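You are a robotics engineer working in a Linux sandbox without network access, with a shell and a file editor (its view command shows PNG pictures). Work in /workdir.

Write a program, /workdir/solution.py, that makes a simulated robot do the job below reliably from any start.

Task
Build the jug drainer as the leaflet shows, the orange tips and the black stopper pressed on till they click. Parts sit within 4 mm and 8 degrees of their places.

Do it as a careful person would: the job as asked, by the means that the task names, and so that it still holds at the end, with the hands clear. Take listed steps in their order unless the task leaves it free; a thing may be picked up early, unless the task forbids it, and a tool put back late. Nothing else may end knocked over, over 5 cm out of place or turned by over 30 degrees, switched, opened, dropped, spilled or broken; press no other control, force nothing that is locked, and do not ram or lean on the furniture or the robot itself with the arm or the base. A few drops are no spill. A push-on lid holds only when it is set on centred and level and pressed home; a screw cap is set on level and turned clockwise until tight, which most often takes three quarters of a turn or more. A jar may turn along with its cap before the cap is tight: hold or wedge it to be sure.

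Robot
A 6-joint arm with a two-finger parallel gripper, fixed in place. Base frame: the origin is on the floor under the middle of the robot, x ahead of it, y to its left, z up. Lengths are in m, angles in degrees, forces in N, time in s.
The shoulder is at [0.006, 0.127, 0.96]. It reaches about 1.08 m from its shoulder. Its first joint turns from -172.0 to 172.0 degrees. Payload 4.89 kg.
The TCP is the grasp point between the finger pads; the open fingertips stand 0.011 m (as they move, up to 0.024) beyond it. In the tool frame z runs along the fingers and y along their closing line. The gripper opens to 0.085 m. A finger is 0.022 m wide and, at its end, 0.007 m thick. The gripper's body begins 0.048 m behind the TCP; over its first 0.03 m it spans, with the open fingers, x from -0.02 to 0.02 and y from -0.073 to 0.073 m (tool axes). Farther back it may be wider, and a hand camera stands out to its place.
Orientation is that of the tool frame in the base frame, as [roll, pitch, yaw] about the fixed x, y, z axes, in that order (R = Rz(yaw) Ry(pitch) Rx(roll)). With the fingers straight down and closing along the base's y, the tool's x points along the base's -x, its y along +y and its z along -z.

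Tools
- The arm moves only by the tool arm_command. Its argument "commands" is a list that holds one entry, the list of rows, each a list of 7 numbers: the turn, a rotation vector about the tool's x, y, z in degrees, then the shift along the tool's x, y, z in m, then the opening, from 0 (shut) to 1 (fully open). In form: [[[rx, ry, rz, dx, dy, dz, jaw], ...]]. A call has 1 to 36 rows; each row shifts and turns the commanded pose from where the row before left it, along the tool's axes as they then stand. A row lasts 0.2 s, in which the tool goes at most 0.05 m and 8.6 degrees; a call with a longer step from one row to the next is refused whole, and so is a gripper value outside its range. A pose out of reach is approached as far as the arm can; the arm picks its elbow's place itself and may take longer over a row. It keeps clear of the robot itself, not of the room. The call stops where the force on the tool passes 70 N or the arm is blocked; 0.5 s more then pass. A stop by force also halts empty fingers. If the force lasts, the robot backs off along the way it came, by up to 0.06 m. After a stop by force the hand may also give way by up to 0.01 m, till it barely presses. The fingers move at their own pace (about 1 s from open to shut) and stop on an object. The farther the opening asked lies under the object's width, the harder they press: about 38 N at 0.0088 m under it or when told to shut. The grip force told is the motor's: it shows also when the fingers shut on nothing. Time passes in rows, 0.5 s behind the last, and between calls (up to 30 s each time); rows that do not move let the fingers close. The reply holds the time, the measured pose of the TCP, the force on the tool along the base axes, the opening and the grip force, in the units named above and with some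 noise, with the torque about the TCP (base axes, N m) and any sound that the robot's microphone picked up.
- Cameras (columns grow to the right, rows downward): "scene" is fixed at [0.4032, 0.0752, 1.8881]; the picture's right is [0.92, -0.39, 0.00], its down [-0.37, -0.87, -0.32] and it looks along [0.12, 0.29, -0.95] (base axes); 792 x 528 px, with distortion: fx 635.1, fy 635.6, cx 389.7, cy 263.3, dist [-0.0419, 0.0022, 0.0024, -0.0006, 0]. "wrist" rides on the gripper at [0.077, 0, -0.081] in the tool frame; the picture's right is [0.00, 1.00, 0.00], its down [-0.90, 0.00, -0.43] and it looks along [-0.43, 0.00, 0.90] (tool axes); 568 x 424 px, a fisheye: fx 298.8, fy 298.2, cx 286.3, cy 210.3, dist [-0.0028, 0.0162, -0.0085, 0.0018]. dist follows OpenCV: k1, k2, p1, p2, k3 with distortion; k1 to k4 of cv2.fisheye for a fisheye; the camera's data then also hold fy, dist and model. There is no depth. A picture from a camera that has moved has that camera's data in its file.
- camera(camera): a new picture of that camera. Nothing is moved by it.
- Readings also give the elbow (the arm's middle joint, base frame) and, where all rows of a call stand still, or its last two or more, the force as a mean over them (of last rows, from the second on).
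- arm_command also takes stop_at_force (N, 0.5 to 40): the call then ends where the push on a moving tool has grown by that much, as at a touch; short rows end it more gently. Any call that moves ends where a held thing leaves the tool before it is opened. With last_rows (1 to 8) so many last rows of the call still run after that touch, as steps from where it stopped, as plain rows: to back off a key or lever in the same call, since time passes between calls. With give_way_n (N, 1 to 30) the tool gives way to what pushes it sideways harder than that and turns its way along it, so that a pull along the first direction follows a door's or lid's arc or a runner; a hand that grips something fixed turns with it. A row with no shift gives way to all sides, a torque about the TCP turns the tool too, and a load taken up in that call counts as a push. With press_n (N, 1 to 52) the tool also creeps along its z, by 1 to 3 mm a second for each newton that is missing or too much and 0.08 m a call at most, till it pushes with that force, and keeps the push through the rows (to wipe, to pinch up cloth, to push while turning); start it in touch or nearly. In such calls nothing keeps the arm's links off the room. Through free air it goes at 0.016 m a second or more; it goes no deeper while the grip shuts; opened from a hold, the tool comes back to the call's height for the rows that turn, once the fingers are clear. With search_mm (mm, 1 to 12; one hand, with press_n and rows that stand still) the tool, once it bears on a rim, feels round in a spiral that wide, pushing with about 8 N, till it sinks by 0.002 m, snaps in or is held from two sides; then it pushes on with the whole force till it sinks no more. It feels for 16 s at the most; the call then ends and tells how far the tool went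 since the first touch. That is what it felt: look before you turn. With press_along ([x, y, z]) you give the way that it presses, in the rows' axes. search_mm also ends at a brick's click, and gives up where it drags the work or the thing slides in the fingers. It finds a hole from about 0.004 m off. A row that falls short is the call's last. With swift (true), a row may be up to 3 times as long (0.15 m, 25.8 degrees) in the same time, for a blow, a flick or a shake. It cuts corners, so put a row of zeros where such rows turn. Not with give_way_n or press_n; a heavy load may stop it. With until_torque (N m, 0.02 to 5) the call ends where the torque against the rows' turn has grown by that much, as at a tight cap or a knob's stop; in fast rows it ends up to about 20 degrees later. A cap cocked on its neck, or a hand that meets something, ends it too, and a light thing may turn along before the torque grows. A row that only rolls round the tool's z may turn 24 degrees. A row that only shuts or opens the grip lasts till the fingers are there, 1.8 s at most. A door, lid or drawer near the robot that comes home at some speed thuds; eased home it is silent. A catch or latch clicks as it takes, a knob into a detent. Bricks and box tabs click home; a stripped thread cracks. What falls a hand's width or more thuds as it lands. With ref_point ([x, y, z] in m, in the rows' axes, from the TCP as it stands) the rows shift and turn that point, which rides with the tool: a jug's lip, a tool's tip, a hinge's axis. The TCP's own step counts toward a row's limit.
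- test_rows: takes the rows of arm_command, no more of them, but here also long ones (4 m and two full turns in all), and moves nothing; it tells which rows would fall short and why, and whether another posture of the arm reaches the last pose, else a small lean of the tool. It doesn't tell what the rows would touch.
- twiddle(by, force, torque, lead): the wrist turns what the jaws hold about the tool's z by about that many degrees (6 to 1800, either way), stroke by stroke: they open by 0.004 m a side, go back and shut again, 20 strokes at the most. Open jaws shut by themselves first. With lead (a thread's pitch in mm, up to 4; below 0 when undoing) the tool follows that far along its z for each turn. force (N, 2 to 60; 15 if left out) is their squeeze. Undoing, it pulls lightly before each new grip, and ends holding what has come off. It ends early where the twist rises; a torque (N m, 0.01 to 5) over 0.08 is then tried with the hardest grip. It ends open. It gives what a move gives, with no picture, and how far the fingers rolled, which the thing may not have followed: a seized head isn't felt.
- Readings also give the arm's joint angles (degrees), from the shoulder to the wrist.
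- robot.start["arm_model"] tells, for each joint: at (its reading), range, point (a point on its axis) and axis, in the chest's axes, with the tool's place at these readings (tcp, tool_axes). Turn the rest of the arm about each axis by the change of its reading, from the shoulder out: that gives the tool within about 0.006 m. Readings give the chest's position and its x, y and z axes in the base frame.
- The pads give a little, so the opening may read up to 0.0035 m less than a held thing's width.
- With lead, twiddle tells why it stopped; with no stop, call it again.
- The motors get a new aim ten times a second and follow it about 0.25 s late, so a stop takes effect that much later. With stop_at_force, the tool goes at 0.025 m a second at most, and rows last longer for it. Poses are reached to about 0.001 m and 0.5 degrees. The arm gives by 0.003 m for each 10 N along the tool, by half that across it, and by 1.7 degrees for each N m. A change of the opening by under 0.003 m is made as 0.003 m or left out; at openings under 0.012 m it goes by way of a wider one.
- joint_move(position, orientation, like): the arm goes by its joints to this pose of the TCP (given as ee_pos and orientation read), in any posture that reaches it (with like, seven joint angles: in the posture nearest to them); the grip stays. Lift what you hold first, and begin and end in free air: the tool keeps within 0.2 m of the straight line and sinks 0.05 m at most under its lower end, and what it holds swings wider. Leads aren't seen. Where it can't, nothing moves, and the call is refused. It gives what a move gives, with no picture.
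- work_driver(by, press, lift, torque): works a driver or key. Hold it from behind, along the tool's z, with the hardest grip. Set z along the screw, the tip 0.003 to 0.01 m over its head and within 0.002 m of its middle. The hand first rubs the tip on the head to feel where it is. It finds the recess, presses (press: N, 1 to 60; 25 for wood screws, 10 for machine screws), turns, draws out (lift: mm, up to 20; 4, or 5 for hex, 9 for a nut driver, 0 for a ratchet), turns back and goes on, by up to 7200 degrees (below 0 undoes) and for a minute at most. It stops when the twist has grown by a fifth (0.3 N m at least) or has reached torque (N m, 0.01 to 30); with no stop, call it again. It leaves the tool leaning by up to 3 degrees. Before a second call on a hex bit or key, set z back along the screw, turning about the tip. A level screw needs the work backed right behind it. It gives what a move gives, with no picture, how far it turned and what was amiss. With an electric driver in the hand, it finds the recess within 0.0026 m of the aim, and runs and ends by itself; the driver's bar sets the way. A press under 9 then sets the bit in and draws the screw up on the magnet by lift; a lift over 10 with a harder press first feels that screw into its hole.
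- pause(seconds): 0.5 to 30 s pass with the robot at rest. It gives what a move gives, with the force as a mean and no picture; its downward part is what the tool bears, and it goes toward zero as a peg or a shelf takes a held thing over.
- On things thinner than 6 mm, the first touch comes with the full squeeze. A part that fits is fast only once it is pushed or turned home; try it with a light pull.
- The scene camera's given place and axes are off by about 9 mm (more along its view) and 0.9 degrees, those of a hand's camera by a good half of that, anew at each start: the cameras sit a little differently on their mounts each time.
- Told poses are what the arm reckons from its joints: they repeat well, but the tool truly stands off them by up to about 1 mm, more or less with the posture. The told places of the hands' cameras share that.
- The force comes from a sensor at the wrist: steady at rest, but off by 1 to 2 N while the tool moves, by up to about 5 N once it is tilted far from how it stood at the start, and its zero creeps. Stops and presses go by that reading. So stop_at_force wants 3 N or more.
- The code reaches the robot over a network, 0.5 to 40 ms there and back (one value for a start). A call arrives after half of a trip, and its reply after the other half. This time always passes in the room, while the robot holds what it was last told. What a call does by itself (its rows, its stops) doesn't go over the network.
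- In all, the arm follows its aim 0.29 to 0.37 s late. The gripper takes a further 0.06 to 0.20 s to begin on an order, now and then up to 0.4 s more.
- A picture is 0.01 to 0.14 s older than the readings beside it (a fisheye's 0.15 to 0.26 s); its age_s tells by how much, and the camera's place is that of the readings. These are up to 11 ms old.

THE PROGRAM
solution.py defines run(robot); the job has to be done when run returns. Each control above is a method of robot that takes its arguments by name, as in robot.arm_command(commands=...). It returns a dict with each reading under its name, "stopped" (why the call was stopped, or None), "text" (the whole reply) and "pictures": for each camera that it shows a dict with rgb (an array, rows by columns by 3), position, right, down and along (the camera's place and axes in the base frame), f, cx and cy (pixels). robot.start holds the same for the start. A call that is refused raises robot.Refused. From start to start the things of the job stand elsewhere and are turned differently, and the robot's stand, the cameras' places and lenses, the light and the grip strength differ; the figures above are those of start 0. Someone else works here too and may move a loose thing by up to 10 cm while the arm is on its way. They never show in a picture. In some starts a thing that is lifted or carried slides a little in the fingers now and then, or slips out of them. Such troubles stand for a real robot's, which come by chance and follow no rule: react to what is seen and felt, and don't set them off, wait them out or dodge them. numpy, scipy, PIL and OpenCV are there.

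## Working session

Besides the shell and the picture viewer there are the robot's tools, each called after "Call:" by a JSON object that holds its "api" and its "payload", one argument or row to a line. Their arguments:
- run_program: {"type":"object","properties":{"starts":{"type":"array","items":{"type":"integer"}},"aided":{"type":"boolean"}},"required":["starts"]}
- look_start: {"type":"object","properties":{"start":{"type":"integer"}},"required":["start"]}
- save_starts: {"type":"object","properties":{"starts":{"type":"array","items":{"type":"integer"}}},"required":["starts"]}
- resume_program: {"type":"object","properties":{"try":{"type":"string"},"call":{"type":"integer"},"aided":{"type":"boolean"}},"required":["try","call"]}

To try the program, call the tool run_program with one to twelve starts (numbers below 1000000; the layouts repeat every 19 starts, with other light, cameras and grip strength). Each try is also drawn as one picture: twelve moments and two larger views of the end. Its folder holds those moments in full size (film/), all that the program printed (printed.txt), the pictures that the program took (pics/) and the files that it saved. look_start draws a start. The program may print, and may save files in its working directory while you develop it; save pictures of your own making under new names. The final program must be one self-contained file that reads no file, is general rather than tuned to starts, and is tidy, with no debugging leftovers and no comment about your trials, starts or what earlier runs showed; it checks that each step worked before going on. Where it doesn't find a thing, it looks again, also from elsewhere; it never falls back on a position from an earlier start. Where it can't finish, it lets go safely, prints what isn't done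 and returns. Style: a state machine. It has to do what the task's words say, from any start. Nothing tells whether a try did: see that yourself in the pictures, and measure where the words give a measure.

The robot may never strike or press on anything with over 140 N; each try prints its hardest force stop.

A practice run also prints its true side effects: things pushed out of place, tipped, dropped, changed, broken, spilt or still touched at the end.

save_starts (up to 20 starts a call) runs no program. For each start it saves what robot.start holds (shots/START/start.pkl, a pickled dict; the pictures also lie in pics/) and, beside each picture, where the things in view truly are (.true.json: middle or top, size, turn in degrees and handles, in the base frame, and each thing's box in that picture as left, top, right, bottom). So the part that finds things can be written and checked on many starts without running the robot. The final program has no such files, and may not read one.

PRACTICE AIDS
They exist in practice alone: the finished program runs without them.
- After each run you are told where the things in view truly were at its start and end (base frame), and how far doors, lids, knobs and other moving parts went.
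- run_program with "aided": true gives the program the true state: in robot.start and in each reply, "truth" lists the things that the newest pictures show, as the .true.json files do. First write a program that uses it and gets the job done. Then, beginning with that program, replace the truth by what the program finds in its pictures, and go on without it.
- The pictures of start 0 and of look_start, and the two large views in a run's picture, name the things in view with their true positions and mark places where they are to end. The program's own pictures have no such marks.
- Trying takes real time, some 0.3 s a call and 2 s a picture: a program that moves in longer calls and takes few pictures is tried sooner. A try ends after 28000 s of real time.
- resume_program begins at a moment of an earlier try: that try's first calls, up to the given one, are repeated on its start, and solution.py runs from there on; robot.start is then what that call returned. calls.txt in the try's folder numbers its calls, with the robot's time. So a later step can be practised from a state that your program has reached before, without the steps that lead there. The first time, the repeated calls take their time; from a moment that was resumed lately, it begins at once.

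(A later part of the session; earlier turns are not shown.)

View /workdir/view/a.png

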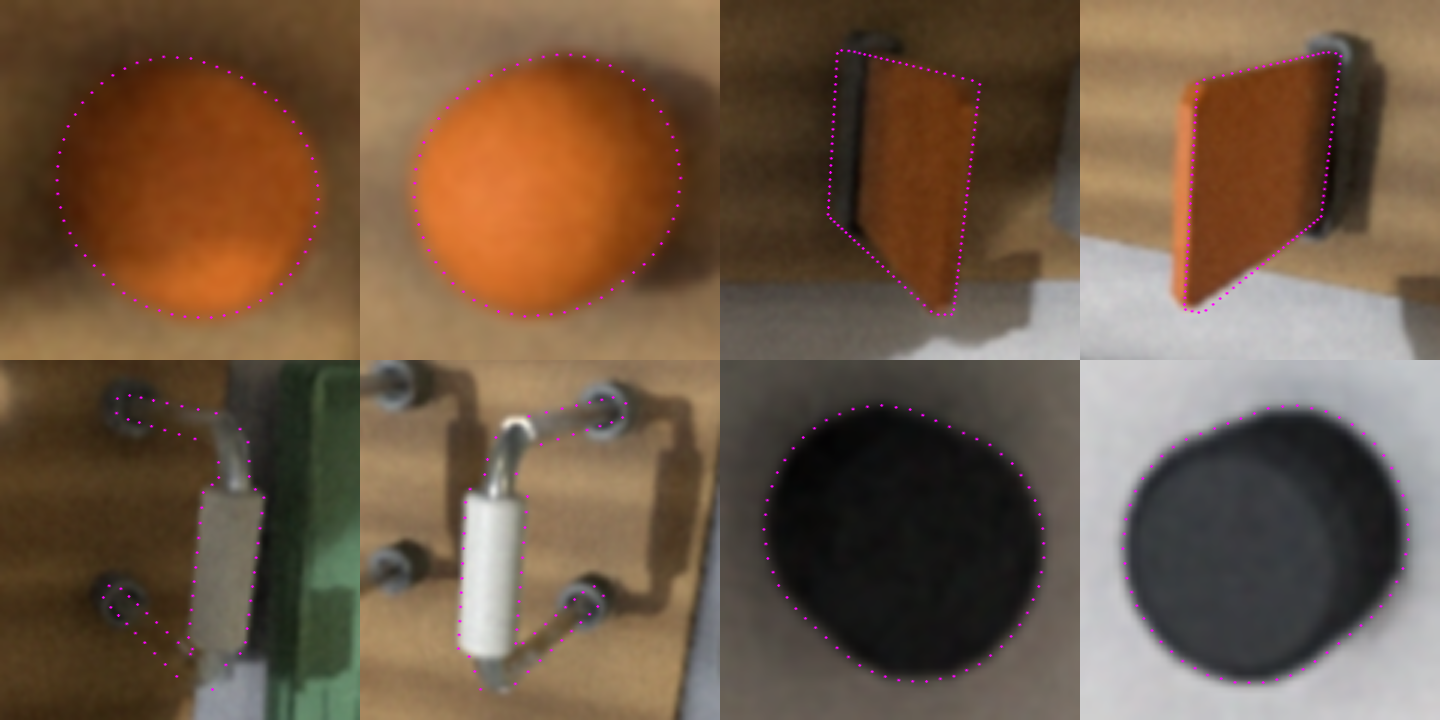

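```bash
cd /workdir; ls; ls src dev; wc -l src/*; cat dev/mk.sh; cat src/a_head.py src/b_parts.py
```

```text
__pycache__
dev
pics
runs
shots
solution.py
src
start0
view
dev:
aided.py
basegeo.py
basegeo2.py
cal0.npy
colours.pkl
e1.py
e2.py
e3.py
edge.py
geo.py
h_survey.py
lib.py
mk.sh
mont.py
show.py
slides.py
t.py
t1.py
t2.py
t3.py
t4.py
t5.py
t6.py
t7.py
t8.py
tv.py
y_dev.py

src:
a_head.py
b_parts.py
c_vision.py
d_plan.py
e_hand.py
f_job.py
   92 src/a_head.py
  220 src/b_parts.py
  294 src/c_vision.py
  190 src/d_plan.py
  116 src/e_hand.py
  406 src/f_job.py
 1318 total
#!/bin/bash
cd /workdir; cat src/[a-x]_*.py > solution.py
[ "$1" = final ] && exit
cat dev/y_dev.py >> solution.py
[ -n "$1" ] && cat "$1" >> solution.py
python -c "import solution"
"""Builds the jug drainer, step by step as its leaflet shows.

Lengths are in mm and angles in degrees. A pose is a 4 x 4 matrix, in the robot's base frame
unless it is said otherwise; most functions also take whole stacks of poses.
"""
from dataclasses import dataclass, replace
from functools import cached_property

import cv2
import numpy as np
from scipy.spatial.transform import Rotation

X, Y, Z = np.eye(3)


# ---------------------------------------------------------------- poses

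def unit(v):
    return v / (np.linalg.norm(v, axis=-1, keepdims=True) + 1e-12)


def shift(offset):
    offset = np.asarray(offset, float)
    pose = np.tile(np.eye(4), offset.shape[:-1] + (1, 1))
    pose[..., :3, 3] = offset
    return pose


def turn(axis, angle=1.0):
    """The turn about an axis through the origin; without an angle, by a rotation vector."""
    vector = np.asarray(axis, float) * np.asarray(angle, float)[..., None]
    pose = shift(np.zeros(vector.shape))
    matrices = Rotation.from_rotvec(vector.reshape(-1, 3), degrees=True).as_matrix()
    pose[..., :3, :3] = matrices.reshape(vector.shape + (3,))
    return pose


def frame(origin, axes):
    """The pose with this origin whose axes are the columns of a nearly orthogonal matrix."""
    pose = shift(origin)
    pose[:3, :3] = Rotation.from_matrix(axes).as_matrix()
    return pose


def nudge(steps):
    """Poses from six numbers each: a shift and a rotation vector."""
    return shift(steps[..., :3]) @ turn(steps[..., 3:])


def inverse(pose):
    return np.linalg.inv(pose)


def origin(pose):
    return pose[..., :3, 3]


def apply(pose, points):
    moved = np.atleast_2d(points) @ np.swapaxes(pose[..., :3, :3], -1, -2) + origin(pose)[..., None, :]
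    return moved if np.ndim(points) > 1 else moved[..., 0, :]


def distance(a, b):
    return np.linalg.norm(np.subtract(a, b), axis=-1)


def angle_between(a, b):
    return np.degrees(np.arccos(np.clip(np.sum(unit(a) * unit(b), -1), -1, 1)))


def rotation_vector(start, end):
    """The turn from one pose to another, about the axes of the first."""
    return Rotation.from_matrix(start[:3, :3].T @ end[:3, :3]).as_rotvec(degrees=True)


def bearing(v):
    return np.degrees(np.arctan2(v[..., 1], v[..., 0]))


def wrap(angle):
    return (angle + 180) % 360 - 180


def grid(*axes):
    """All combinations of the given values, one in each row."""
    return np.stack(np.meshgrid(*axes, indexing="ij"), -1).reshape(-1, len(axes)).astype(float)


def ramp(value, zero, one):
    return np.clip((value - zero) / (one - zero), 0, 1)


# ---------------------------------------------------------------- the kit

WOOD, ORANGE, WHITE, BLACK, GREEN, RIM, STEEL, HOLED = range(8)


def ring(radius, z, x=0.0, y=0.0, count=24):
    angles = np.arange(count) * 2 * np.pi / count
    return np.c_[x + radius * np.cos(angles), y + radius * np.sin(angles), np.full(count, z)]


def lathe(*profile):
    """The corners of a round body, from (radius, height) pairs."""
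    return np.vstack([ring(radius, z) for radius, z in profile])


def rod(start, end, radius):
    axis = unit(np.subtract(end, start))
    rim = ring(radius, 0, count=12) @ np.array([X, np.cross(axis, X), axis])
    return np.vstack([rim + start, rim + end])


def slab(half_x, half_y, heights, bevel=0.0, x=0.0, y=0.0):
    """The corners of a box with bevelled upright edges; with one height, of a flat polygon."""
    corners = [grid([-a, a], [-b, b], heights) for a, b in ((half_x - bevel, half_y), (half_x, half_y - bevel))]
    return np.vstack(corners) + (x, y, 0)


@dataclass
class Piece:
    """A convex piece of a part, or a flat mark on it that shows from one side only."""
    corners: np.ndarray
    material: int
    facing: np.ndarray = None
    hollow: bool = False


@dataclass
class Hold:
    """A way to grip a part: the pads close along an axis on a line of contact."""
    axis: np.ndarray
    width: float
    line: tuple
    aims: tuple
    slant: float = 0
    cost: float = 0


@dataclass
class Telltale:
    """Spots on one face that tell a pose from its twin of the same outline: the light ones
    outshine the dark ones by more than the margin only in the true pose."""
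    twin: np.ndarray
    facing: np.ndarray
    light: np.ndarray
    dark: np.ndarray
    margin: float


@dataclass(eq=False)
class Kind:
    """A kind of part. Its origin is the middle of its foot, and its z points up when it is built in."""
    name: str
    pieces: list
    seats: list = ()
    holds: list = ()
    rests: list = ()
    topples_upright: tuple = ()
    spins: int = 24
    reversible: bool = False
    entry: float = 0
    let_go: float = 0
    clicks: bool = False
    buried: float = 0
    jig: tuple = None
    telltale: Telltale = None
    least_score: float = 0.45

    @cached_property
    def corners(self):
        return np.vstack([piece.corners for piece in self.pieces])

    @cached_property
    def middle(self):
        return (self.corners.min(0) + self.corners.max(0)) / 2

    @cached_property
    def radius(self):
        return distance(self.corners, self.middle).max()

    @property
    def round(self):
        return self.spins > 2

    @cached_property
    def flip(self):
        return shift(self.middle) @ turn(Y, 180) @ shift(-self.middle)

    @cached_property
    def exposed(self):
        """What shows of the part once it is built in."""
        floor = (-np.inf, -np.inf, self.buried)
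        return replace(self, pieces=[replace(piece, corners=np.maximum(piece.corners, floor)) for piece in self.pieces])

    @cached_property
    def surface(self):
        return self.templates[::29, :, :3].reshape(-1, 3)

    def outline(self, eye, count):
        """Points along the edges that show from the eye, their outward normals and their pieces."""
        ahead = unit(self.middle - eye)
        across = unit(np.cross(ahead, X if abs(ahead[0]) < 0.8 else Y))
        plane = np.c_[across, np.cross(ahead, across)]
        loops = []
        for number, piece in enumerate(self.pieces):
            rays = piece.corners - eye
            if piece.facing is None or unit(rays.mean(0)) @ piece.facing < -0.3:
                flat = rays @ plane / np.maximum(rays @ ahead, 1)[:, None]
                hull = cv2.convexHull(1000 * flat.astype(np.float32), returnPoints=False).ravel()
                starts, ends = rays[hull], rays[np.roll(hull, -1)]
                normals = unit(np.cross(ends, starts))
                loops.append((number, starts, ends, normals, distance(flat[hull], flat[np.roll(hull, -1)])))
        spacing = sum(loop[-1].sum() for loop in loops) / count
        found = []
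        for number, starts, ends, normals, lengths in loops:
            piece = self.pieces[number]
            along = np.interp(np.arange(spacing / 2, lengths.sum(), spacing),
                              np.r_[0, lengths.cumsum()], np.arange(len(lengths) + 1))
            edge = np.minimum(along.astype(int), len(lengths) - 1)
            rays = starts[edge] + (along - edge)[:, None] * (ends - starts)[edge]
            shown = np.ones(len(rays), bool)
            for other, _, _, walls, _ in loops:
                if other != number and piece.facing is None and self.pieces[other].facing is None:
                    shown &= (rays @ walls.T).max(1) > 0.5
            outward = normals[edge] * (-1 if piece.hollow else 1)
            found.append(np.c_[rays + eye, outward, np.full(len(rays), number)][shown])
        found = np.vstack(found)
        return found[:, :3], found[:, 3:6], found[:, 6].astype(int)

    @cached_property
    def templates(self):
        """Outlines with equally many points, from every 15 degrees of latitude and longitude."""
        table = []
        for down, around in np.radians(grid(np.arange(7.5, 180, 15), np.arange(-172.5, 180, 15))):
            eye = 300 * np.array([np.sin(down) * np.cos(around), np.sin(down) * np.sin(around), np.cos(down)])
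            points, normals, pieces = self.outline(self.middle + eye * max(1, self.radius / 100), 200)
            materials = [self.pieces[number].material for number in pieces]
            table.append(np.c_[points, normals, materials][np.linspace(0, len(points), 40, False).astype(int)])
        return np.array(table, np.float32)


def upright_line(low, high):
    return (0, 0, low), (0, 0, high)


def socket_marks(x, y, z, inner, outer):
    return [Piece(ring(outer, z, x, y), RIM, Z), Piece(ring(inner, z, x, y), RIM, Z, hollow=True)]


BOARD_HEIGHT = 9
FLOOR = 20
POST_SOCKETS = [(118, 45), (0, 45), (-118, 45)]
HOOP_SOCKETS = [(-155, -54), (-118, -54), (-81, -54)]
WELL, FRAME, PEG = (-12, -54), (76, -54), (148, -54)

TRAY = Kind("base", [Piece(slab(180, 100, [0, 24], 3), GREEN)], spins=2)
BASE = Kind("base", [
    *[mark for x, y in POST_SOCKETS for mark in socket_marks(x, y, 44, 8.1, 13.8)],
    *[mark for x, y in HOOP_SOCKETS for leg in (-26, 26) for mark in socket_marks(x, y + leg, 35.6, 3.2, 7.3)],
    *socket_marks(*WELL, 27.7, 24.5, 28.7),
    Piece(slab(30.7, 30.7, [34.2], 2, *FRAME), RIM, Z),
    Piece(slab(26.4, 26.4, [34.2], 1, *FRAME), RIM, Z, hollow=True),
    Piece(lathe((4.1, FLOOR), (4.1, 30)) + (*PEG, 0), GREEN)], spins=1)

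POST = Kind(
    "post", [Piece(lathe((8, 0), (8, 140)), WOOD), Piece(lathe((5, 140), (5, 150)), WOOD)],
    seats=[(x, y, FLOOR) for x, y in POST_SOCKETS], entry=24, buried=24, jig=(14, 14, 25), least_score=0.52,
    holds=[Hold(Y, 16, upright_line(0, 140), (0.8, 0.65), slant=25)], rests=(0, 90))
COLLAR = Kind(
    "collar", [Piece(lathe((26, 0), (26, 10)), WHITE),
               Piece(ring(9.5, 10), WHITE, Z, hollow=True), Piece(ring(9.5, 0), WHITE, -Z, hollow=True)],
    seats=[(x, y, 44) for x, y in POST_SOCKETS], entry=126, let_go=68, reversible=True, least_score=0.55,
    holds=[Hold(Y, 52, upright_line(0, 10), (0.5,))], rests=(0, 90))
TIP = Kind(
    "orange tip", [Piece(lathe((12, 0), (12, 10), (11.1, 14.6), (8.5, 18.5), (4.6, 21.1), (0.5, 22)), ORANGE)],
    seats=[(x, y, FLOOR + 140) for x, y in POST_SOCKETS], entry=10, clicks=True,
    holds=[Hold(Y, 24, upright_line(0, 12), (0.6,))], rests=(0, 100, 180))
HOOP = Kind(
    "hoop", [Piece(rod((0, -16, 85), (0, 16, 85), 6), WHITE),
             *[Piece(rod((0, side * y0, z0), (0, side * y1, z1), 3), STEEL) for side in (-1, 1)
               for y0, z0, y1, z1 in ((26, 0, 26, 76), (26, 76, 23.4, 82.4), (23.4, 82.4, 16, 85))]],
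    seats=[(x, y, FLOOR) for x, y in HOOP_SOCKETS], entry=15.6, buried=15.6, spins=2, jig=(7, 33, 15), least_score=0.6,
    holds=[Hold(Y, 58, upright_line(0, 76), (0.95, 0.85)),
           Hold(X, 12, ((0, -16, 85), (0, 16, 85)), (0.5,), cost=1)], rests=(0, 88))
STOPPER = Kind(
    "stopper", [Piece(lathe((12, 0), (12, 17), (10, 19)), BLACK)],
    seats=[(*PEG, FLOOR)], entry=10, clicks=True, least_score=0.65,
    telltale=Telltale(shift(19 * Z) @ turn(Y, 180), -Z, ring(7.5, 0), ring(2, 0), 0.08),
    holds=[Hold(Y, 24, upright_line(0, 17), (0.6,))], rests=(0, 90, 180))
DISC = Kind(
    "drain disc", [Piece(lathe((24, 0), (24, 4)), HOLED), Piece(lathe((5.5, 4), (5.5, 26)), STEEL),
                   Piece(ring(5.5, 26), STEEL, Z)],
    seats=[(*WELL, FLOOR)], entry=8,
    holds=[Hold(Y, 11, upright_line(5, 26), (0.6,)), Hold(Y, 48, upright_line(0, 4), (0.5,), cost=1)],
    rests=(0, 132), topples_upright=(15, 30))
HOLDER = Kind(
    "spoon holder", [Piece(slab(26, 26, [0, 70], 2), WHITE), Piece(slab(26, 26, [70], 2), WHITE, Z),
                     Piece(slab(23.4, 23.4, [70], 1), WHITE, Z, hollow=True)],
    seats=[(*FRAME, FLOOR)], entry=14.2, buried=14.2, spins=2, least_score=0.55,
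    telltale=Telltale(turn(Z, 90), Z, grid([-3.6, 3.6], [-21.5, -20.5, 20.5, 21.5], [68.5]),
                      grid([-7, 0, 7], [-21.5, -20.5, 20.5, 21.5], [68.5]), 0.1),
    holds=[Hold(axis, 52, upright_line(0, 70), (0.8, 0.65)) for axis in (X, Y)], rests=(0, 90, 180))
DIVIDER = Kind(
    "divider", [Piece(slab(2, 22.5, [0, 90]), ORANGE)],
    seats=[(*FRAME, FLOOR + 4)], entry=66, buried=62, spins=2, reversible=True, jig=(8, 28, 12), least_score=0.38,
    holds=[Hold(X, 4, upright_line(0, 90), (0.9,)), Hold(Y, 45, upright_line(0, 90), (0.9, 0.8), cost=1)],
    rests=(0, 90))

LEAFLET_ORDER = [POST, COLLAR, TIP, HOOP, STOPPER, DISC, HOLDER, DIVIDER]
```

```bash
cd /workdir; cat src/c_vision.py
```

```text
# ---------------------------------------------------------------- pictures

def fingertip(gap):
    """How far the fingertips stand beyond the TCP at this opening."""
    return 24.3 - 57.15 + np.sqrt(57.15 ** 2 - (gap / 2 - 5.8) ** 2)


def told_pose(shot):
    return frame(1000 * np.array(shot["position"]), np.c_[shot["right"], shot["down"], shot["along"]])


class Picture:
    """A picture redrawn as a pinhole camera would see it, with the hand's own fingers masked out."""
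    FISHEYE = np.array([[300.0, 0, 420], [0, 300, 265], [0, 0, 1]])

    def __init__(self, shot, mount, white=None, tool=None, gap=None):
        lens = np.array([[shot["f"], 0, shot["cx"]], [0, shot["fy"], shot["cy"]], [0, 0, 1]])
        raw = np.asarray(shot["rgb"], np.float32)
        dist = np.array(shot["dist"], float)
        if shot["model"] == "fisheye":
            self.lens = self.FISHEYE
            maps = cv2.fisheye.initUndistortRectifyMap(lens, dist, np.eye(3), self.lens, (840, 480), cv2.CV_32FC1)
        else:
            self.lens = lens
            maps = cv2.initUndistortRectifyMap(lens, dist, None, lens, raw.shape[1::-1], cv2.CV_32FC1)
        self.told = told_pose(shot)
        self.camera = self.told @ mount
        self.valid = cv2.remap(np.ones(raw.shape[:2], np.uint8), *maps, cv2.INTER_NEAREST)
        self.valid = cv2.erode(self.valid, np.ones((9, 9)), borderValue=0)
        if tool is not None:
            self.mask_hand(tool, gap)
        rgb = cv2.remap(cv2.GaussianBlur(raw, (0, 0), 0.6), *maps, cv2.INTER_LINEAR)
        pixels = rgb[self.valid > 0][::7]
        self.white = np.percentile(pixels, 93, axis=0) if white is None else white
        brightest = np.percentile((pixels / self.white).max(1), 93)
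        self.rgb = (rgb / (self.white * brightest)).astype(np.float32)

    def mask_hand(self, tool, gap):
        half, tip = gap / 2, fingertip(gap)
        pad = grid([-12.5, 12.5], [half - 1, half + 10], [tip + 1.5, tip - 45])
        link = np.vstack([grid([-16, 16], [half + 3, half + 22], [tip - 30]), grid([-21, 21], [4, 75], [-50])])
        for corners in (pad, pad * (1, -1, 1), link, link * (1, -1, 1), grid([-21, 21], [-75, 75], [-45, -60])):
            pixels = np.clip(self.project(apply(tool, corners)), -3000, 3000)
            cv2.fillConvexPoly(self.valid, cv2.convexHull(pixels.astype(np.int32)), 0)

    def pixels(self, local):
        return local[..., :2] / np.maximum(local[..., 2:], 1) * self.lens.diagonal()[:2].astype(local.dtype) \
            + self.lens[:2, 2].astype(local.dtype)

    def project(self, points):
        return self.pixels(apply(inverse(self.camera), points))

    def index(self, pixels):
        """Where these pixels lie in the flattened picture; its border is never valid."""
        height, width = self.valid.shape
        return (np.clip(pixels[..., 1] + 0.5, 0, height - 1).astype(np.int32) * width
                + np.clip(pixels[..., 0] + 0.5, 0, width - 1).astype(np.int32))

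    @cached_property
    def logs(self):
        return np.log(self.rgb + np.float32(0.08))

    def dots(self):
        """For each pixel: how dark the darkest small round dot near it is."""
        light = self.logs.mean(2)
        layers = []
        for radius in (3, 5, 7):
            circle = cv2.circle(np.zeros((2 * radius + 1,) * 2, np.uint8), (radius, radius), radius, 1)
            depth = cv2.erode(light, circle) - cv2.GaussianBlur(light, (0, 0), radius / 5)
            layers.append(cv2.dilate(depth, cv2.getStructuringElement(cv2.MORPH_ELLIPSE, (4 * radius + 1,) * 2)))
        return np.max(layers, 0)

    @cached_property
    def materials(self):
        """For each material and pixel: how well the colour suits it, from 0 to 1."""
        red, green, blue = cv2.split(cv2.GaussianBlur(self.logs, (0, 0), 0.7))
        redness, yellowness, light = red - green, green - blue, self.rgb.max(2)
        grey = ramp(abs(redness - 0.02), 0.2, 0.12) * ramp(abs(yellowness - 0.04), 0.3, 0.2)
        maps = {
            WOOD: ramp(redness, 0.03, 0.1) * ramp(redness, 0.42, 0.34) * ramp(yellowness, 0.17, 0.27),
            ORANGE: ramp(redness, 0.3, 0.42),
            WHITE: grey * ramp(light, 0.25, 0.4),
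            BLACK: grey * ramp(light, 0.5, 0.35),
            GREEN: ramp(redness, -0.08, -0.16),
            RIM: ramp(redness, -0.02, -0.1),
            STEEL: np.ones_like(light),
            HOLED: ramp(abs(redness), 0.22, 0.14) * ramp(self.dots(), 0.04, 0.16)}
        return np.array([maps[material].ravel() for material in range(len(maps))], np.float32)


# ---------------------------------------------------------------- finding and fitting

def match(kind, poses, pictures, reach, every=1):
    """For each pose, from 0 to 1: has the outline the part's colour inside and another one outside?"""
    if len(poses) > 4000:
        return np.concatenate([match(kind, chunk, pictures, reach, every)
                               for chunk in np.array_split(poses, len(poses) // 4000 + 1)])
    total, seen = np.zeros((2, len(poses)))
    for picture in pictures:
        local = (inverse(picture.camera) @ poses).astype(np.float32)
        axes = np.swapaxes(local[:, :3, :3], 1, 2)
        eye = -np.einsum("nij,nj->ni", axes, origin(local)) - kind.middle
        cell = np.minimum(angle_between(eye, Z) // 15, 11) * 24 + (bearing(eye) + 180) // 15 % 24
        outline = kind.templates[cell.astype(int), ::every]
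        points = outline[..., :3] @ axes + origin(local)[:, None]
        normals = outline[..., 3:6] @ axes * np.float32(reach)
        inner, outer = (picture.index(picture.pixels(points + side * normals)) for side in (-1, 1))
        valid = picture.valid.take(inner) & picture.valid.take(outer)
        logs = picture.logs.reshape(-1, 3)
        contrast = np.abs(logs.take(inner, 0) - logs.take(outer, 0)) @ np.ones(3, np.float32)
        suits = picture.materials[outline[..., 6].astype(np.int32), inner]
        total += (valid * suits * contrast ** 2 / (contrast ** 2 + 0.09)).mean(1)
        seen += valid.mean(1)
    return total / np.maximum(seen, 0.6 * min(len(pictures), 2))


def climb(kind, poses, pictures, spread, reaches, pivots=None, tries=80):
    """Improves each pose by ever smaller random steps about its pivot; gives the poses and their scores."""
    random = np.random.default_rng(0)
    spread = np.array(spread, float)
    scores = np.zeros(len(poses))
    for reach in reaches:
        steps = random.normal(size=(len(poses), tries, 6)) * spread * random.uniform(0.2, 1, (len(poses), tries, 1))
        steps[:, 0] = 0
        about = (shift(apply(poses, kind.middle)) if pivots is None else pivots)[:, None]
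        trials = about @ nudge(steps) @ inverse(about) @ poses[:, None]
        scores = match(kind, trials.reshape(-1, 4, 4), pictures, reach).reshape(len(poses), tries)
        poses, scores = trials[np.arange(len(poses)), scores.argmax(1)], scores.max(1)
        spread *= 0.85
    return poses, scores


def attitudes(kind, tilt, step):
    """The ways a part can lie at this tilt with its middle over the origin, a step apart at its rim."""
    tilted = turn(Y, tilt) @ shift(-kind.middle)
    corners = apply(tilted, kind.corners)
    span = 360 / kind.spins if tilt % 180 == 0 else 360
    count = 1 if span < 90 else int(np.radians(span) * distance(corners[:, :2], 0).max() / (1.6 * step)) + 1
    return shift(-Z * corners[:, 2].min()) @ turn(Z, np.arange(count) * span / count) @ tilted


def peaks(kind, poses, scores, apart, most):
    """The numbers of the best poses that lie apart from one another."""
    ends = apply(poses, kind.middle + np.array([[0, 0, -0.5], [0, 0, 0.5]]) * kind.middle[2])
    order, chosen = np.argsort(-scores), []
    while len(order) and len(chosen) < most:
        chosen.append(order[0])
        order = order[distance(ends[order], ends[order[0]]).max(1) > apart]
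    return chosen


def search(kind, pictures, spots, tilts, step=3.0):
    """Looks for parts that rest on any of the spots. Gives (score, pose) pairs, the best first."""
    turned = np.concatenate([attitudes(kind, tilt, step) for tilt in tilts])
    views = np.array([unit(apply(inverse(picture.camera), spots + Z * kind.middle[2]))[:, 2] for picture in pictures])
    found = []
    for number, picture in enumerate(pictures):
        mine = spots[views.argmax(0) == number]
        if len(mine) == 0:
            continue
        near = [pictures[other] for other in np.argsort(-views[:, views.argmax(0) == number].mean(1))[:3]]
        scores = np.array([match(kind, shift(mine) @ attitude, [picture], step, every=3) for attitude in turned])
        which, where = np.unravel_index(np.argsort(-scores, axis=None)[:6000], scores.shape)
        poses = shift(mine[where]) @ turned[which]
        poses = poses[peaks(kind, poses, match(kind, poses, near, step), 3 * step, 16)]
        sway = np.degrees(1.2 * step / kind.radius)
        poses, scores = climb(kind, poses, near, [step, step, 1.5 * step, sway, sway, sway],
                              step * np.array([1, 1, 1, 0.8, 0.8, 0.7, 0.7, 0.7]))
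        found += zip(scores, poses)
    return sorted(found, key=lambda pair: -pair[0])


def measure_edges(kind, pose, picture, reach):
    """Looks across the outline for the true edges. Gives the outline's points and the planes through
    the camera that hold those edges, both in the camera's frame, and a weight for each."""
    local = inverse(picture.camera) @ pose
    points, normals, numbers = kind.outline(origin(inverse(local)), int(np.clip(4 * kind.radius, 100, 600)))
    points, across = apply(local, points), unit((normals @ local[:3, :3].T)[:, :2])
    pixels = picture.pixels(points)
    offsets = np.arange(-reach - 2, reach + 2.1, 0.5)
    lines = pixels[:, None] + offsets[:, None] * across[:, None]
    profile = sum(cv2.remap(picture.rgb, (lines + step * across[:, None, ::-1] * (-1, 1)).astype(np.float32),
                            None, cv2.INTER_LINEAR) for step in (-1, 0, 1))
    drop = (profile[:, :-2] - profile[:, 2:]) / (profile.mean((1, 2), keepdims=True) + 0.2)
    material = np.array([kind.pieces[number].material for number in numbers])[:, None]
    strength = np.select([material == RIM, material == BLACK], [drop.mean(2), -drop.mean(2)],
                         np.sqrt((drop ** 2).mean(2)))
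    suits = picture.materials[material, picture.index(lines[:, :-4] - across[:, None])]
    before, peak, after = strength[:, :-2], strength[:, 1:-1], strength[:, 2:]
    merit = np.where((peak > before) & (peak >= after), peak, 0) * (0.3 + 0.7 * suits)
    merit *= np.exp(-0.5 * (offsets[2:-2] / reach) ** 2)
    best = np.arange(len(points)), merit.argmax(1)
    bend = np.minimum(before[best] - 2 * peak[best] + after[best], -1e-9)
    offset = offsets[2:-2][best[1]] + np.clip(0.25 * (before[best] - after[best]) / bend, -0.5, 0.5)
    edges = pixels + offset[:, None] * across
    planes = np.c_[across, -(across * edges).sum(1)] @ picture.lens / np.maximum(points[:, 2:], 1)
    usable = picture.valid.take(picture.index(pixels)) & picture.valid.take(picture.index(edges))
    return points, planes, usable * (merit[best] > 0.015) * np.minimum(merit[best] / 0.06, 1)


def fit(kind, pose, pictures, doubt, reaches=(4, 3, 2, 2), pivot=None, calibrate=False):
    """Fits a pose to the edges in the pictures. doubt is how far it may be off: three shifts and three
    turns about the pivot's axes. With calibrate, the camera's mount in the pictures is fitted too."""
    pivot = shift(apply(pose, kind.middle)) if pivot is None else pivot
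    stiffness = 1 / np.r_[doubt, [5, 5, 5, 1, 1, 1] if calibrate else [1e-4] * 6] ** 2
    change = np.zeros(12)
    for reach in reaches:
        slopes, misses, weights = [], [], []
        for picture in pictures:
            points, planes, weight = measure_edges(kind, pose, picture, reach)
            about = inverse(picture.camera) @ pivot
            pull, arm = planes @ about[:3, :3], apply(inverse(about), points)
            slopes.append(np.c_[pull, np.radians(np.cross(arm, pull)), -planes, -np.radians(np.cross(points, planes))])
            misses.append((points * planes).sum(1))
            weights.append(weight)
        slopes, misses, weights = np.vstack(slopes), np.concatenate(misses), np.concatenate(weights)
        step = np.zeros(12)
        for _ in range(8):
            weighted = slopes.T * weights / (1 + ((misses + slopes @ step) / max(0.4, reach / 5)) ** 2)
            step = -np.linalg.solve(weighted @ slopes + np.diag(stiffness), weighted @ misses + stiffness * change)
        change += step
        pose = pivot @ nudge(step[:6]) @ inverse(pivot) @ pose
        if calibrate:
            for picture in pictures:
                picture.camera = picture.camera @ nudge(step[6:])
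    return pose


def level(pose):
    """The same pose with its z straight up."""
    return shift(origin(pose)) @ turn(Z, bearing(pose[:3, 0]))


def agreement(kind, pose, pictures):
    """The share of the outline that lies on an edge in the pictures, to within about half a pixel."""
    shares = []
    for picture in pictures:
        points, planes, weight = measure_edges(kind, pose, picture, 2)
        seen = picture.valid.take(picture.index(picture.pixels(points))) > 0
        shares.append((weight / (1 + ((points * planes).sum(1) / 0.7) ** 2))[seen])
    shares = np.concatenate(shares)
    return shares.sum() / max(len(shares), 30)


def telltale_evidence(sign, pose, pictures):
    """Above zero if the telltale shows where this pose puts it, below if it is missing there."""
    evidence = 0
    for picture in pictures:
        squareness = unit(origin(inverse(pose) @ picture.camera)) @ sign.facing
        light, dark = (picture.index(picture.project(apply(pose, spots))) for spots in (sign.light, sign.dark))
        if picture.valid.take(light).all():
            logs = picture.logs.mean(2)
            evidence += ramp(squareness, 0.25, 0.7) * (logs.take(light).mean() - logs.take(dark).mean() - sign.margin)
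    return evidence


def refine(kind, guesses, pictures):
    """Fits each guess at a part's pose, also upside down, to close pictures, and gives the best."""
    sway = np.degrees(2 / kind.radius)
    guesses = np.array(guesses if kind.reversible else [*guesses, *(guess @ kind.flip for guess in guesses)])
    guesses, _ = climb(kind, guesses, pictures, [1.5, 1.5, 2.5, sway, sway, sway], [2, 2, 1.5, 1.5, 1.2, 1], tries=200)
    poses = [fit(kind, guess, pictures, [2, 2, 2, sway, sway, sway]) for guess in guesses]
    pose = max(poses, key=lambda pose: agreement(kind, pose, pictures) + match(kind, pose[None], pictures, 1.2)[0])
    if kind.telltale:
        pose = max(pose, pose @ kind.telltale.twin, key=lambda pose: telltale_evidence(kind.telltale, pose, pictures))
    if kind.reversible and pose[2, 2] < 0:
        pose = pose @ kind.flip
    if not kind.jig and angle_between(pose[:3, 2], Z) < max(4, sway):
        upright = level(pose @ shift(kind.middle)) @ shift(-kind.middle)
        pose = fit(kind, upright, pictures, [2, 2, 2, 0.01, 0.01, sway], (2, 2))
    return pose


def find_boards(kit, pictures):
    """The top corners of the wooden boards that the parts are laid out on."""
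    xs, ys = np.arange(-750, 750, 3), np.arange(-220, 190, 3)
    points = apply(kit, grid(xs, ys, [BOARD_HEIGHT]))
    wood, seen = np.zeros((2, len(points)))
    for picture in pictures:
        index = picture.index(picture.project(points))
        weight = picture.valid.take(index) * ramp(unit(apply(inverse(picture.camera), points))[:, 2], 0.7, 0.9)
        wood += weight * picture.materials[WOOD, index]
        seen += weight
    mask = (wood > 0.5 * seen + 0.05).astype(np.uint8).reshape(len(xs), len(ys))
    mask = cv2.morphologyEx(mask, cv2.MORPH_OPEN, np.ones((3, 3)))
    boards = []
    for contour in cv2.findContours(mask, cv2.RETR_EXTERNAL, cv2.CHAIN_APPROX_SIMPLE)[0]:
        filled = cv2.morphologyEx(cv2.fillPoly(np.zeros_like(mask), [contour], 1), cv2.MORPH_OPEN, np.ones((7, 7)))
        if filled.sum() > 1500:
            cells = cv2.boxPoints(cv2.minAreaRect(np.argwhere(filled).astype(np.float32)))
            boards.append(apply(kit, np.c_[3 * cells + (xs[0], ys[0]), np.full(4, BOARD_HEIGHT)]))
    return boards
```

```bash
cd /workdir; cat src/d_plan.py src/e_hand.py
```

```text
# ---------------------------------------------------------------- room to move

SHOULDER = np.array([60.0, 0, 960])
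CAMERA = np.array([77.0, 0, -81])
FULL_OPENING = 85
SPARE_OPENING = 13


def posture(poses):
    """The arm's three wrist points, the way its last joint counts from, and that joint's angle."""
    along = poses[..., :3, 2]
    wrist = origin(poses) - 242 * along
    radial = (wrist - SHOULDER) * (1, 1, 0)
    sine = np.minimum(134 / distance(radial, 0), 1)[..., None]
    sideways = sine * unit(radial) + np.sqrt(1 - sine ** 2) * np.cross(Z, unit(radial))
    back = unit(np.cross(sideways, along))
    points = np.stack([wrist, wrist + 100 * back, wrist + 100 * back - 134 * sideways], -2)
    roll = np.arctan2(np.sum(np.cross(along, back) * poses[..., :3, 0], -1), np.sum(back * poses[..., :3, 0], -1))
    return points, back, np.degrees(roll)


def strain(poses, rise):
    """How awkward these tool poses are for the arm, which must also be able to rise from them."""
    points, _, roll = posture(poses)
    offset = points[..., 2, :] - SHOULDER
    stretch = np.maximum(distance(offset, 0), distance(offset + rise * Z, 0))
    lean = angle_between(poses[..., :3, 2], -Z)
    possible = (stretch < 808) & (distance(offset[..., :2], 0) > 170) & (abs(roll) < 160) & (lean < 64)
    return np.where(possible, (lean / 50) ** 2 + (roll / 180) ** 2 / 2 + ramp(stretch, 770, 808), np.inf)


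def sweep(start, goal, shares):
    """Tool poses on the straight way between two, along which the last joint stays in its range."""
    poses = start + shares[:, None, None] * (goal - start)
    along = poses[:, :3, 2] = unit(poses[:, :3, 2])
    back = posture(poses)[1]
    roll = np.radians(np.interp(shares, [0, 1], [posture(start)[2], posture(goal)[2]]))[:, None]
    poses[:, :3, 0] = back * np.cos(roll) + np.cross(along, back) * np.sin(roll)
    poses[:, :3, 1] = np.cross(along, poses[:, :3, 0])
    return poses


def block(low, high, spacing):
    return grid(*[np.linspace(a, b, int(np.ceil((b - a) / spacing)) + 1) for a, b in zip(low, high)])


def finger_points(narrow, wide):
    """The room that the fingers' ends sweep between two openings."""
    tip = fingertip(narrow)
    one = np.vstack([block((-11, narrow / 2, tip - 14), (11, wide / 2 + 7, tip), 7),
                     block((-11, narrow / 2, tip - 38), (11, wide / 2 + 13, tip - 22), 9)])
    return np.vstack([one, one * (1, -1, 1)])


def body_points(wide):
    """The room that the rest of the hand and its camera take."""
    link = block((-16, wide / 2 + 4, -38), (16, wide / 2 + 26, -26), 12)
    return np.vstack([link, link * (1, -1, 1), block((-20, -70, -72), (20, 70, -50), 14),
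                      block((-36, -45, -150), (36, 45, -88), 19), lathe((20, -180), (42, -180), (42, -215)),
                      block((66, -16, -108), (98, 16, -78), 16), block((45, 0, -125), (85, 0, -110), 15)])


class Terrain:
    """The heights of all that is known to stand on the table, on a grid along the base."""
    CELL = 2.0
    CORNER = np.array([-900.0, -400])
    CLUTTER_BEGINS = 135
    CLUTTER_HEIGHT = 260

    def __init__(self, kit, boards, base, obstacles):
        self.kit = kit
        self.heights = np.zeros((400, 900), np.float32)
        for corners in boards:
            self.paint(corners)
        self.paint(apply(base, slab(174, 94, [FLOOR])))
        self.ground = self.heights.copy()
        self.paint(apply(base, TRAY.corners))
        self.paint(apply(base, slab(172, 92, [FLOOR])), hollow=True)
        for piece in BASE.pieces:
            corners = piece.corners * (1, 1, 0) + FLOOR * Z if piece.hollow else piece.corners
            self.paint(apply(base, corners), piece.hollow)
        for corners in obstacles:
            self.paint(corners)
        self.padded = cv2.dilate(self.heights, cv2.getStructuringElement(cv2.MORPH_ELLIPSE, (11, 11)))
        behind = self.CORNER[1] + self.CELL * np.arange(400) - self.CLUTTER_BEGINS
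        self.wary = np.maximum(self.padded, self.CLUTTER_HEIGHT * ramp(behind, 0, 50)[:, None])

    def paint(self, corners, hollow=False):
        local = apply(inverse(self.kit), corners)
        cells = np.round((local[:, :2] - self.CORNER) / self.CELL).astype(np.int32)
        inside = cv2.fillConvexPoly(np.zeros(self.heights.shape, np.uint8), cv2.convexHull(cells), 1) > 0
        top = local[:, 2].max()
        self.heights[inside] = top if hollow else np.maximum(self.heights[inside], top)

    def above(self, layer, points):
        """How high the points are over one of the layers."""
        local = (points - origin(self.kit)).astype(np.float32) @ self.kit[:3, :3].astype(np.float32)
        column, row = (np.clip((local[..., axis] - self.CORNER[axis]) / self.CELL + 0.5, 0, size - 1).astype(np.int32)
                       for axis, size in enumerate(layer.shape[::-1]))
        return local[..., 2] - layer[row, column]

    def spots(self, local):
        """The points on the ground at these places, which are given along and across the base."""
        points = apply(self.kit, np.c_[local, np.zeros(len(local))])
        return points - self.above(self.ground, points)[:, None] * Z

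    def arm_clearance(self, poses, layer):
        points = posture(poses)[0][..., None, :] + lathe((20, -58), (55, -35))[::4]
        return self.above(layer, points).min((-1, -2))

    def headroom(self, poses, opening, load=None):
        """How far the hand, and a load given by points in the tool's frame, could sink on the way."""
        points = np.vstack([finger_points(opening, opening), body_points(opening)] + ([] if load is None else [load]))
        return np.minimum(self.above(self.wary, apply(poses, points)).min(-1), self.arm_clearance(poses, self.wary))

    def cost(self, poses, width):
        """How bad it is to shut or open the fingers on a thing of this width at each of the poses."""
        wide = min(width + SPARE_OPENING, FULL_OPENING)
        shape, poses = poses.shape[:-2], poses.reshape(-1, 4, 4)
        cost = strain(poses, 100) + (angle_between(poses[:, :3, 1], Z) - 90) ** 2 / 400
        left = np.flatnonzero(cost < np.inf)
        fingers = self.above(self.heights, apply(poses[left], finger_points(width, wide))).min(-1, initial=99)
        cost[left] += np.where(fingers < 0.7, np.inf, 0.1 * ramp(fingers, 2, 0.7))
        left = np.flatnonzero(cost < np.inf)
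        body = apply(poses[left], body_points(wide))
        room = np.minimum(self.above(self.padded, body).min(-1), self.arm_clearance(poses[left], self.padded))
        doubtful = np.minimum(self.above(self.wary, body[:, ::3]).min(-1), self.arm_clearance(poses[left], self.wary))
        cost[left] += np.where(room < 2, np.inf, ramp(room, 12, 2) + np.maximum(-doubtful, 0) / 30)
        return cost.reshape(shape)


# ---------------------------------------------------------------- grips

@dataclass
class Plan:
    """How to take a part and where to put it: the tool's pose in the part's frame, and the part's poses."""
    cost: float
    grip: np.ndarray
    width: float
    start: np.ndarray
    end: np.ndarray
    final: bool


def grips(kind, hold):
    """The tool poses in the part's frame that make this hold, and how poor a grip each one is."""
    start, end = np.array(hold.line, float)
    contact = np.linspace(start, end, int(distance(start, end)) * 2 + 1)
    aim, slant, depth = grid(hold.aims, np.arange(-120, 121, 7.5), np.arange(-10.5, 18.1, 1.5)).T
    tip = fingertip(hold.width)
    poses = (shift(start + aim[:, None] * (end - start)) @ frame((0, 0, 0), np.c_[np.cross(hold.axis, -Z), hold.axis, -Z])
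             @ turn(Y, -slant) @ shift((depth - tip)[:, None] * Z))
    x, _, z = np.moveaxis(apply(inverse(poses), contact), -1, 0)
    overlap = ((abs(x) < 11) & (z < tip) & (z > tip - 37)).sum(1) / 2
    x, y, z = np.moveaxis(apply(inverse(poses), kind.surface), -1, 0)
    in_the_way = (abs(x) < 12.5) & (z < tip + 1) & (abs(y) > hold.width / 2 + 1) | (abs(x) < 25) & (z < -32)
    cost = (hold.cost + 4 * ramp(overlap, min(22, distance(start, end)), 0) ** 2 + 0.04 * (18 - depth)
            + abs(slant - hold.slant) / 60 + abs(aim - hold.aims[0]))
    usable = (overlap >= 2.5) & ~in_the_way.any(1)
    return poses[usable], cost[usable]


def alike(kind, pose):
    """All poses in which the part looks as in this one; a round one has a level y axis in the first."""
    if kind.round and angle_between(pose[:3, 2], Z) % 179 > 1:
        level = unit(np.cross(Z, pose[:3, 2]))
        pose = frame(origin(pose), np.c_[np.cross(level, pose[:3, 2]), level, pose[:3, 2]])
    poses = pose @ turn(Z, np.arange(kind.spins) * 360 / kind.spins)
    return np.concatenate([poses, poses @ kind.flip]) if kind.reversible else poses


def plan_move(kind, pose, ends, penalties, terrain, final, shunned):
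    """The cheapest plan that takes the part from its pose to one of the ends, or None."""
    starts, plans = alike(kind, pose), []
    turning = (3 - np.einsum("aij,bij->ab", starts[:, :3, :3], ends[:, :3, :3])) / 12
    for hold in kind.holds:
        poses, costs = grips(kind, hold)
        tools = starts @ poses[:, None]
        taking = terrain.cost(tools, hold.width)
        for tool in shunned:
            taking += 3 * ((distance(origin(tools), origin(tool)) < 15) & (distance(tools[..., :3, :3], tool[:3, :3]).max(-1) < 0.2))
        left = np.flatnonzero(taking.min(1) < np.inf)
        if len(left):
            putting = terrain.cost(ends @ poses[left, None], hold.width) + penalties
            total = costs[left, None, None] + taking[left, :, None] + putting[:, None] + turning
            grip, start, end = best = np.unravel_index(total.argmin(), total.shape)
            plans.append(Plan(total[best], poses[left[grip]], hold.width, starts[start], ends[end], final))
    return min((plan for plan in plans if plan.cost < np.inf), key=lambda plan: plan.cost, default=None)


# ---------------------------------------------------------------- the hand

class Slipped(Exception):
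    """The held part has left the fingers."""


class Blocked(Exception):
    """The arm did not get where it was sent."""


class Hand:
    """The arm, its gripper and its camera. Rows count from the commanded pose, so that is kept in aim."""

    def __init__(self, robot):
        self.robot = robot
        self.mount = np.eye(4)
        self.white = None
        self.opening = FULL_OPENING
        self.held_width = None
        self.clicked = False
        self.read(robot.start)
        self.aim = self.pose
        self.bracket = inverse(self.pose) @ told_pose(robot.start["pictures"]["wrist"])

    def read(self, reply):
        axes = Rotation.from_euler("xyz", reply["orientation"], degrees=True).as_matrix()
        self.pose = frame(1000 * np.array(reply["ee_pos"]), axes)
        self.gap = 1000 * reply["finger_gap"]
        self.force = np.array(reply["ft_force"])
        self.stopped = reply.get("stopped")
        self.clicked |= any(sound in str(reply.get("heard")) for sound in ("snap", "click"))

    def send(self, steps, **options):
        rows = [[*map(float, step), self.opening / FULL_OPENING] for step in steps]
        self.read(self.robot.arm_command(commands=[rows], **options))
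        if self.stopped:
            self.aim = self.pose
        self.check_load()

    def check_load(self):
        if self.held_width and ("left the tool" in str(self.stopped) or self.gap < self.held_width - 2.5):
            self.held_width = None
            raise Slipped

    def move(self, goal, pace=40.0, touch=None):
        """Goes straight to a pose, by at most pace in a row. With touch, a force in N, it stops at a
        push of that size, and tells whether it did."""
        shares = np.linspace(0, 1, 41)
        way = sweep(self.aim, goal, shares)
        effort = np.cumsum([0] + [max(distance(origin(a), origin(b)) / pace, distance(rotation_vector(a, b), 0) / 7.5, 1e-6)
                                  for a, b in zip(way, way[1:])])
        times = np.linspace(0, 1, int(effort[-1] * (1 if touch else 1.5)) + 2)
        if not touch:
            times = np.r_[times ** 2 * (3 - 2 * times), 1]
        way = sweep(self.aim, goal, np.interp(times * effort[-1], effort, shares))
        steps = [np.r_[rotation_vector(a, b), origin(inverse(a) @ b) / 1000] for a, b in zip(way, way[1:])]
        for first in range(0, len(steps), 36):
            self.send(steps[first:first + 36], **({"stop_at_force": touch} if touch else {}))
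            if self.stopped and touch:
                return True
            if self.stopped:
                raise Blocked
        error = np.r_[origin(inverse(goal) @ self.pose), rotation_vector(goal, self.pose)]
        if distance(error[:3], 0) > 6 or distance(error[3:], 0) > 3:
            self.aim = self.pose
            raise Blocked
        settled = distance(origin(goal), origin(way[0])) < 45
        self.aim = goal @ nudge(error * (1 if distance(error[:3], 0) > 2.5 else 0.3 * settled))
        return False

    def rise(self, height, pace=25.0):
        self.move(shift(height * Z) @ self.aim, pace)

    def travel(self, goal, terrain, load=None, margin=35):
        """Goes up, across and down again, so that hand and load pass over everything by the margin."""
        way = sweep(self.aim, goal, np.linspace(0, 1, 60))
        needed = origin(way)[:, 2] + margin - terrain.headroom(way, max(self.gap, self.opening), load)
        ends = origin(way)[[0, -1], 2]
        if np.all(needed <= origin(way)[:, 2] + 5):
            self.move(goal)
            return
        level = max(needed.max(), ends.min())
        if level > ends[0] + 1:
            self.rise(level - ends[0])
        if level > ends[1] + 1:
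            self.move(shift((level - ends[1]) * Z) @ goal)
        self.move(goal, 25 if level > ends[1] + 1 else 40)

    def open(self, opening):
        self.held_width = None
        if abs(min(opening, FULL_OPENING) - self.opening) > 0.1:
            self.opening = min(opening, FULL_OPENING)
            self.send(np.zeros((2, 6)))

    def take(self, width):
        """Shuts the fingers, and tells whether a thing of about this width is between them."""
        self.open(0)
        if max(width - 5, width / 2) < self.gap < width + 3:
            self.held_width = self.gap
        self.clicked = False
        return self.held_width is not None

    def press(self, force, **options):
        down = [float(share) for share in -self.aim[2, :3]]
        self.send(np.zeros((10, 6)), press_n=force, press_along=down, **options)
        self.send([np.r_[0, 0, 0, -np.array(down) * 0.0004 * max(self.force[2], 0)], np.zeros(6)])
        self.aim = self.pose

    def look(self, camera="wrist"):
        shot = self.robot.camera(camera=camera)["pictures"][camera]
        if camera != "wrist":
            return Picture(shot, np.eye(4))
        self.pose = told_pose(shot) @ inverse(self.bracket)
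        return Picture(shot, self.mount, self.white, self.pose, self.gap)
```

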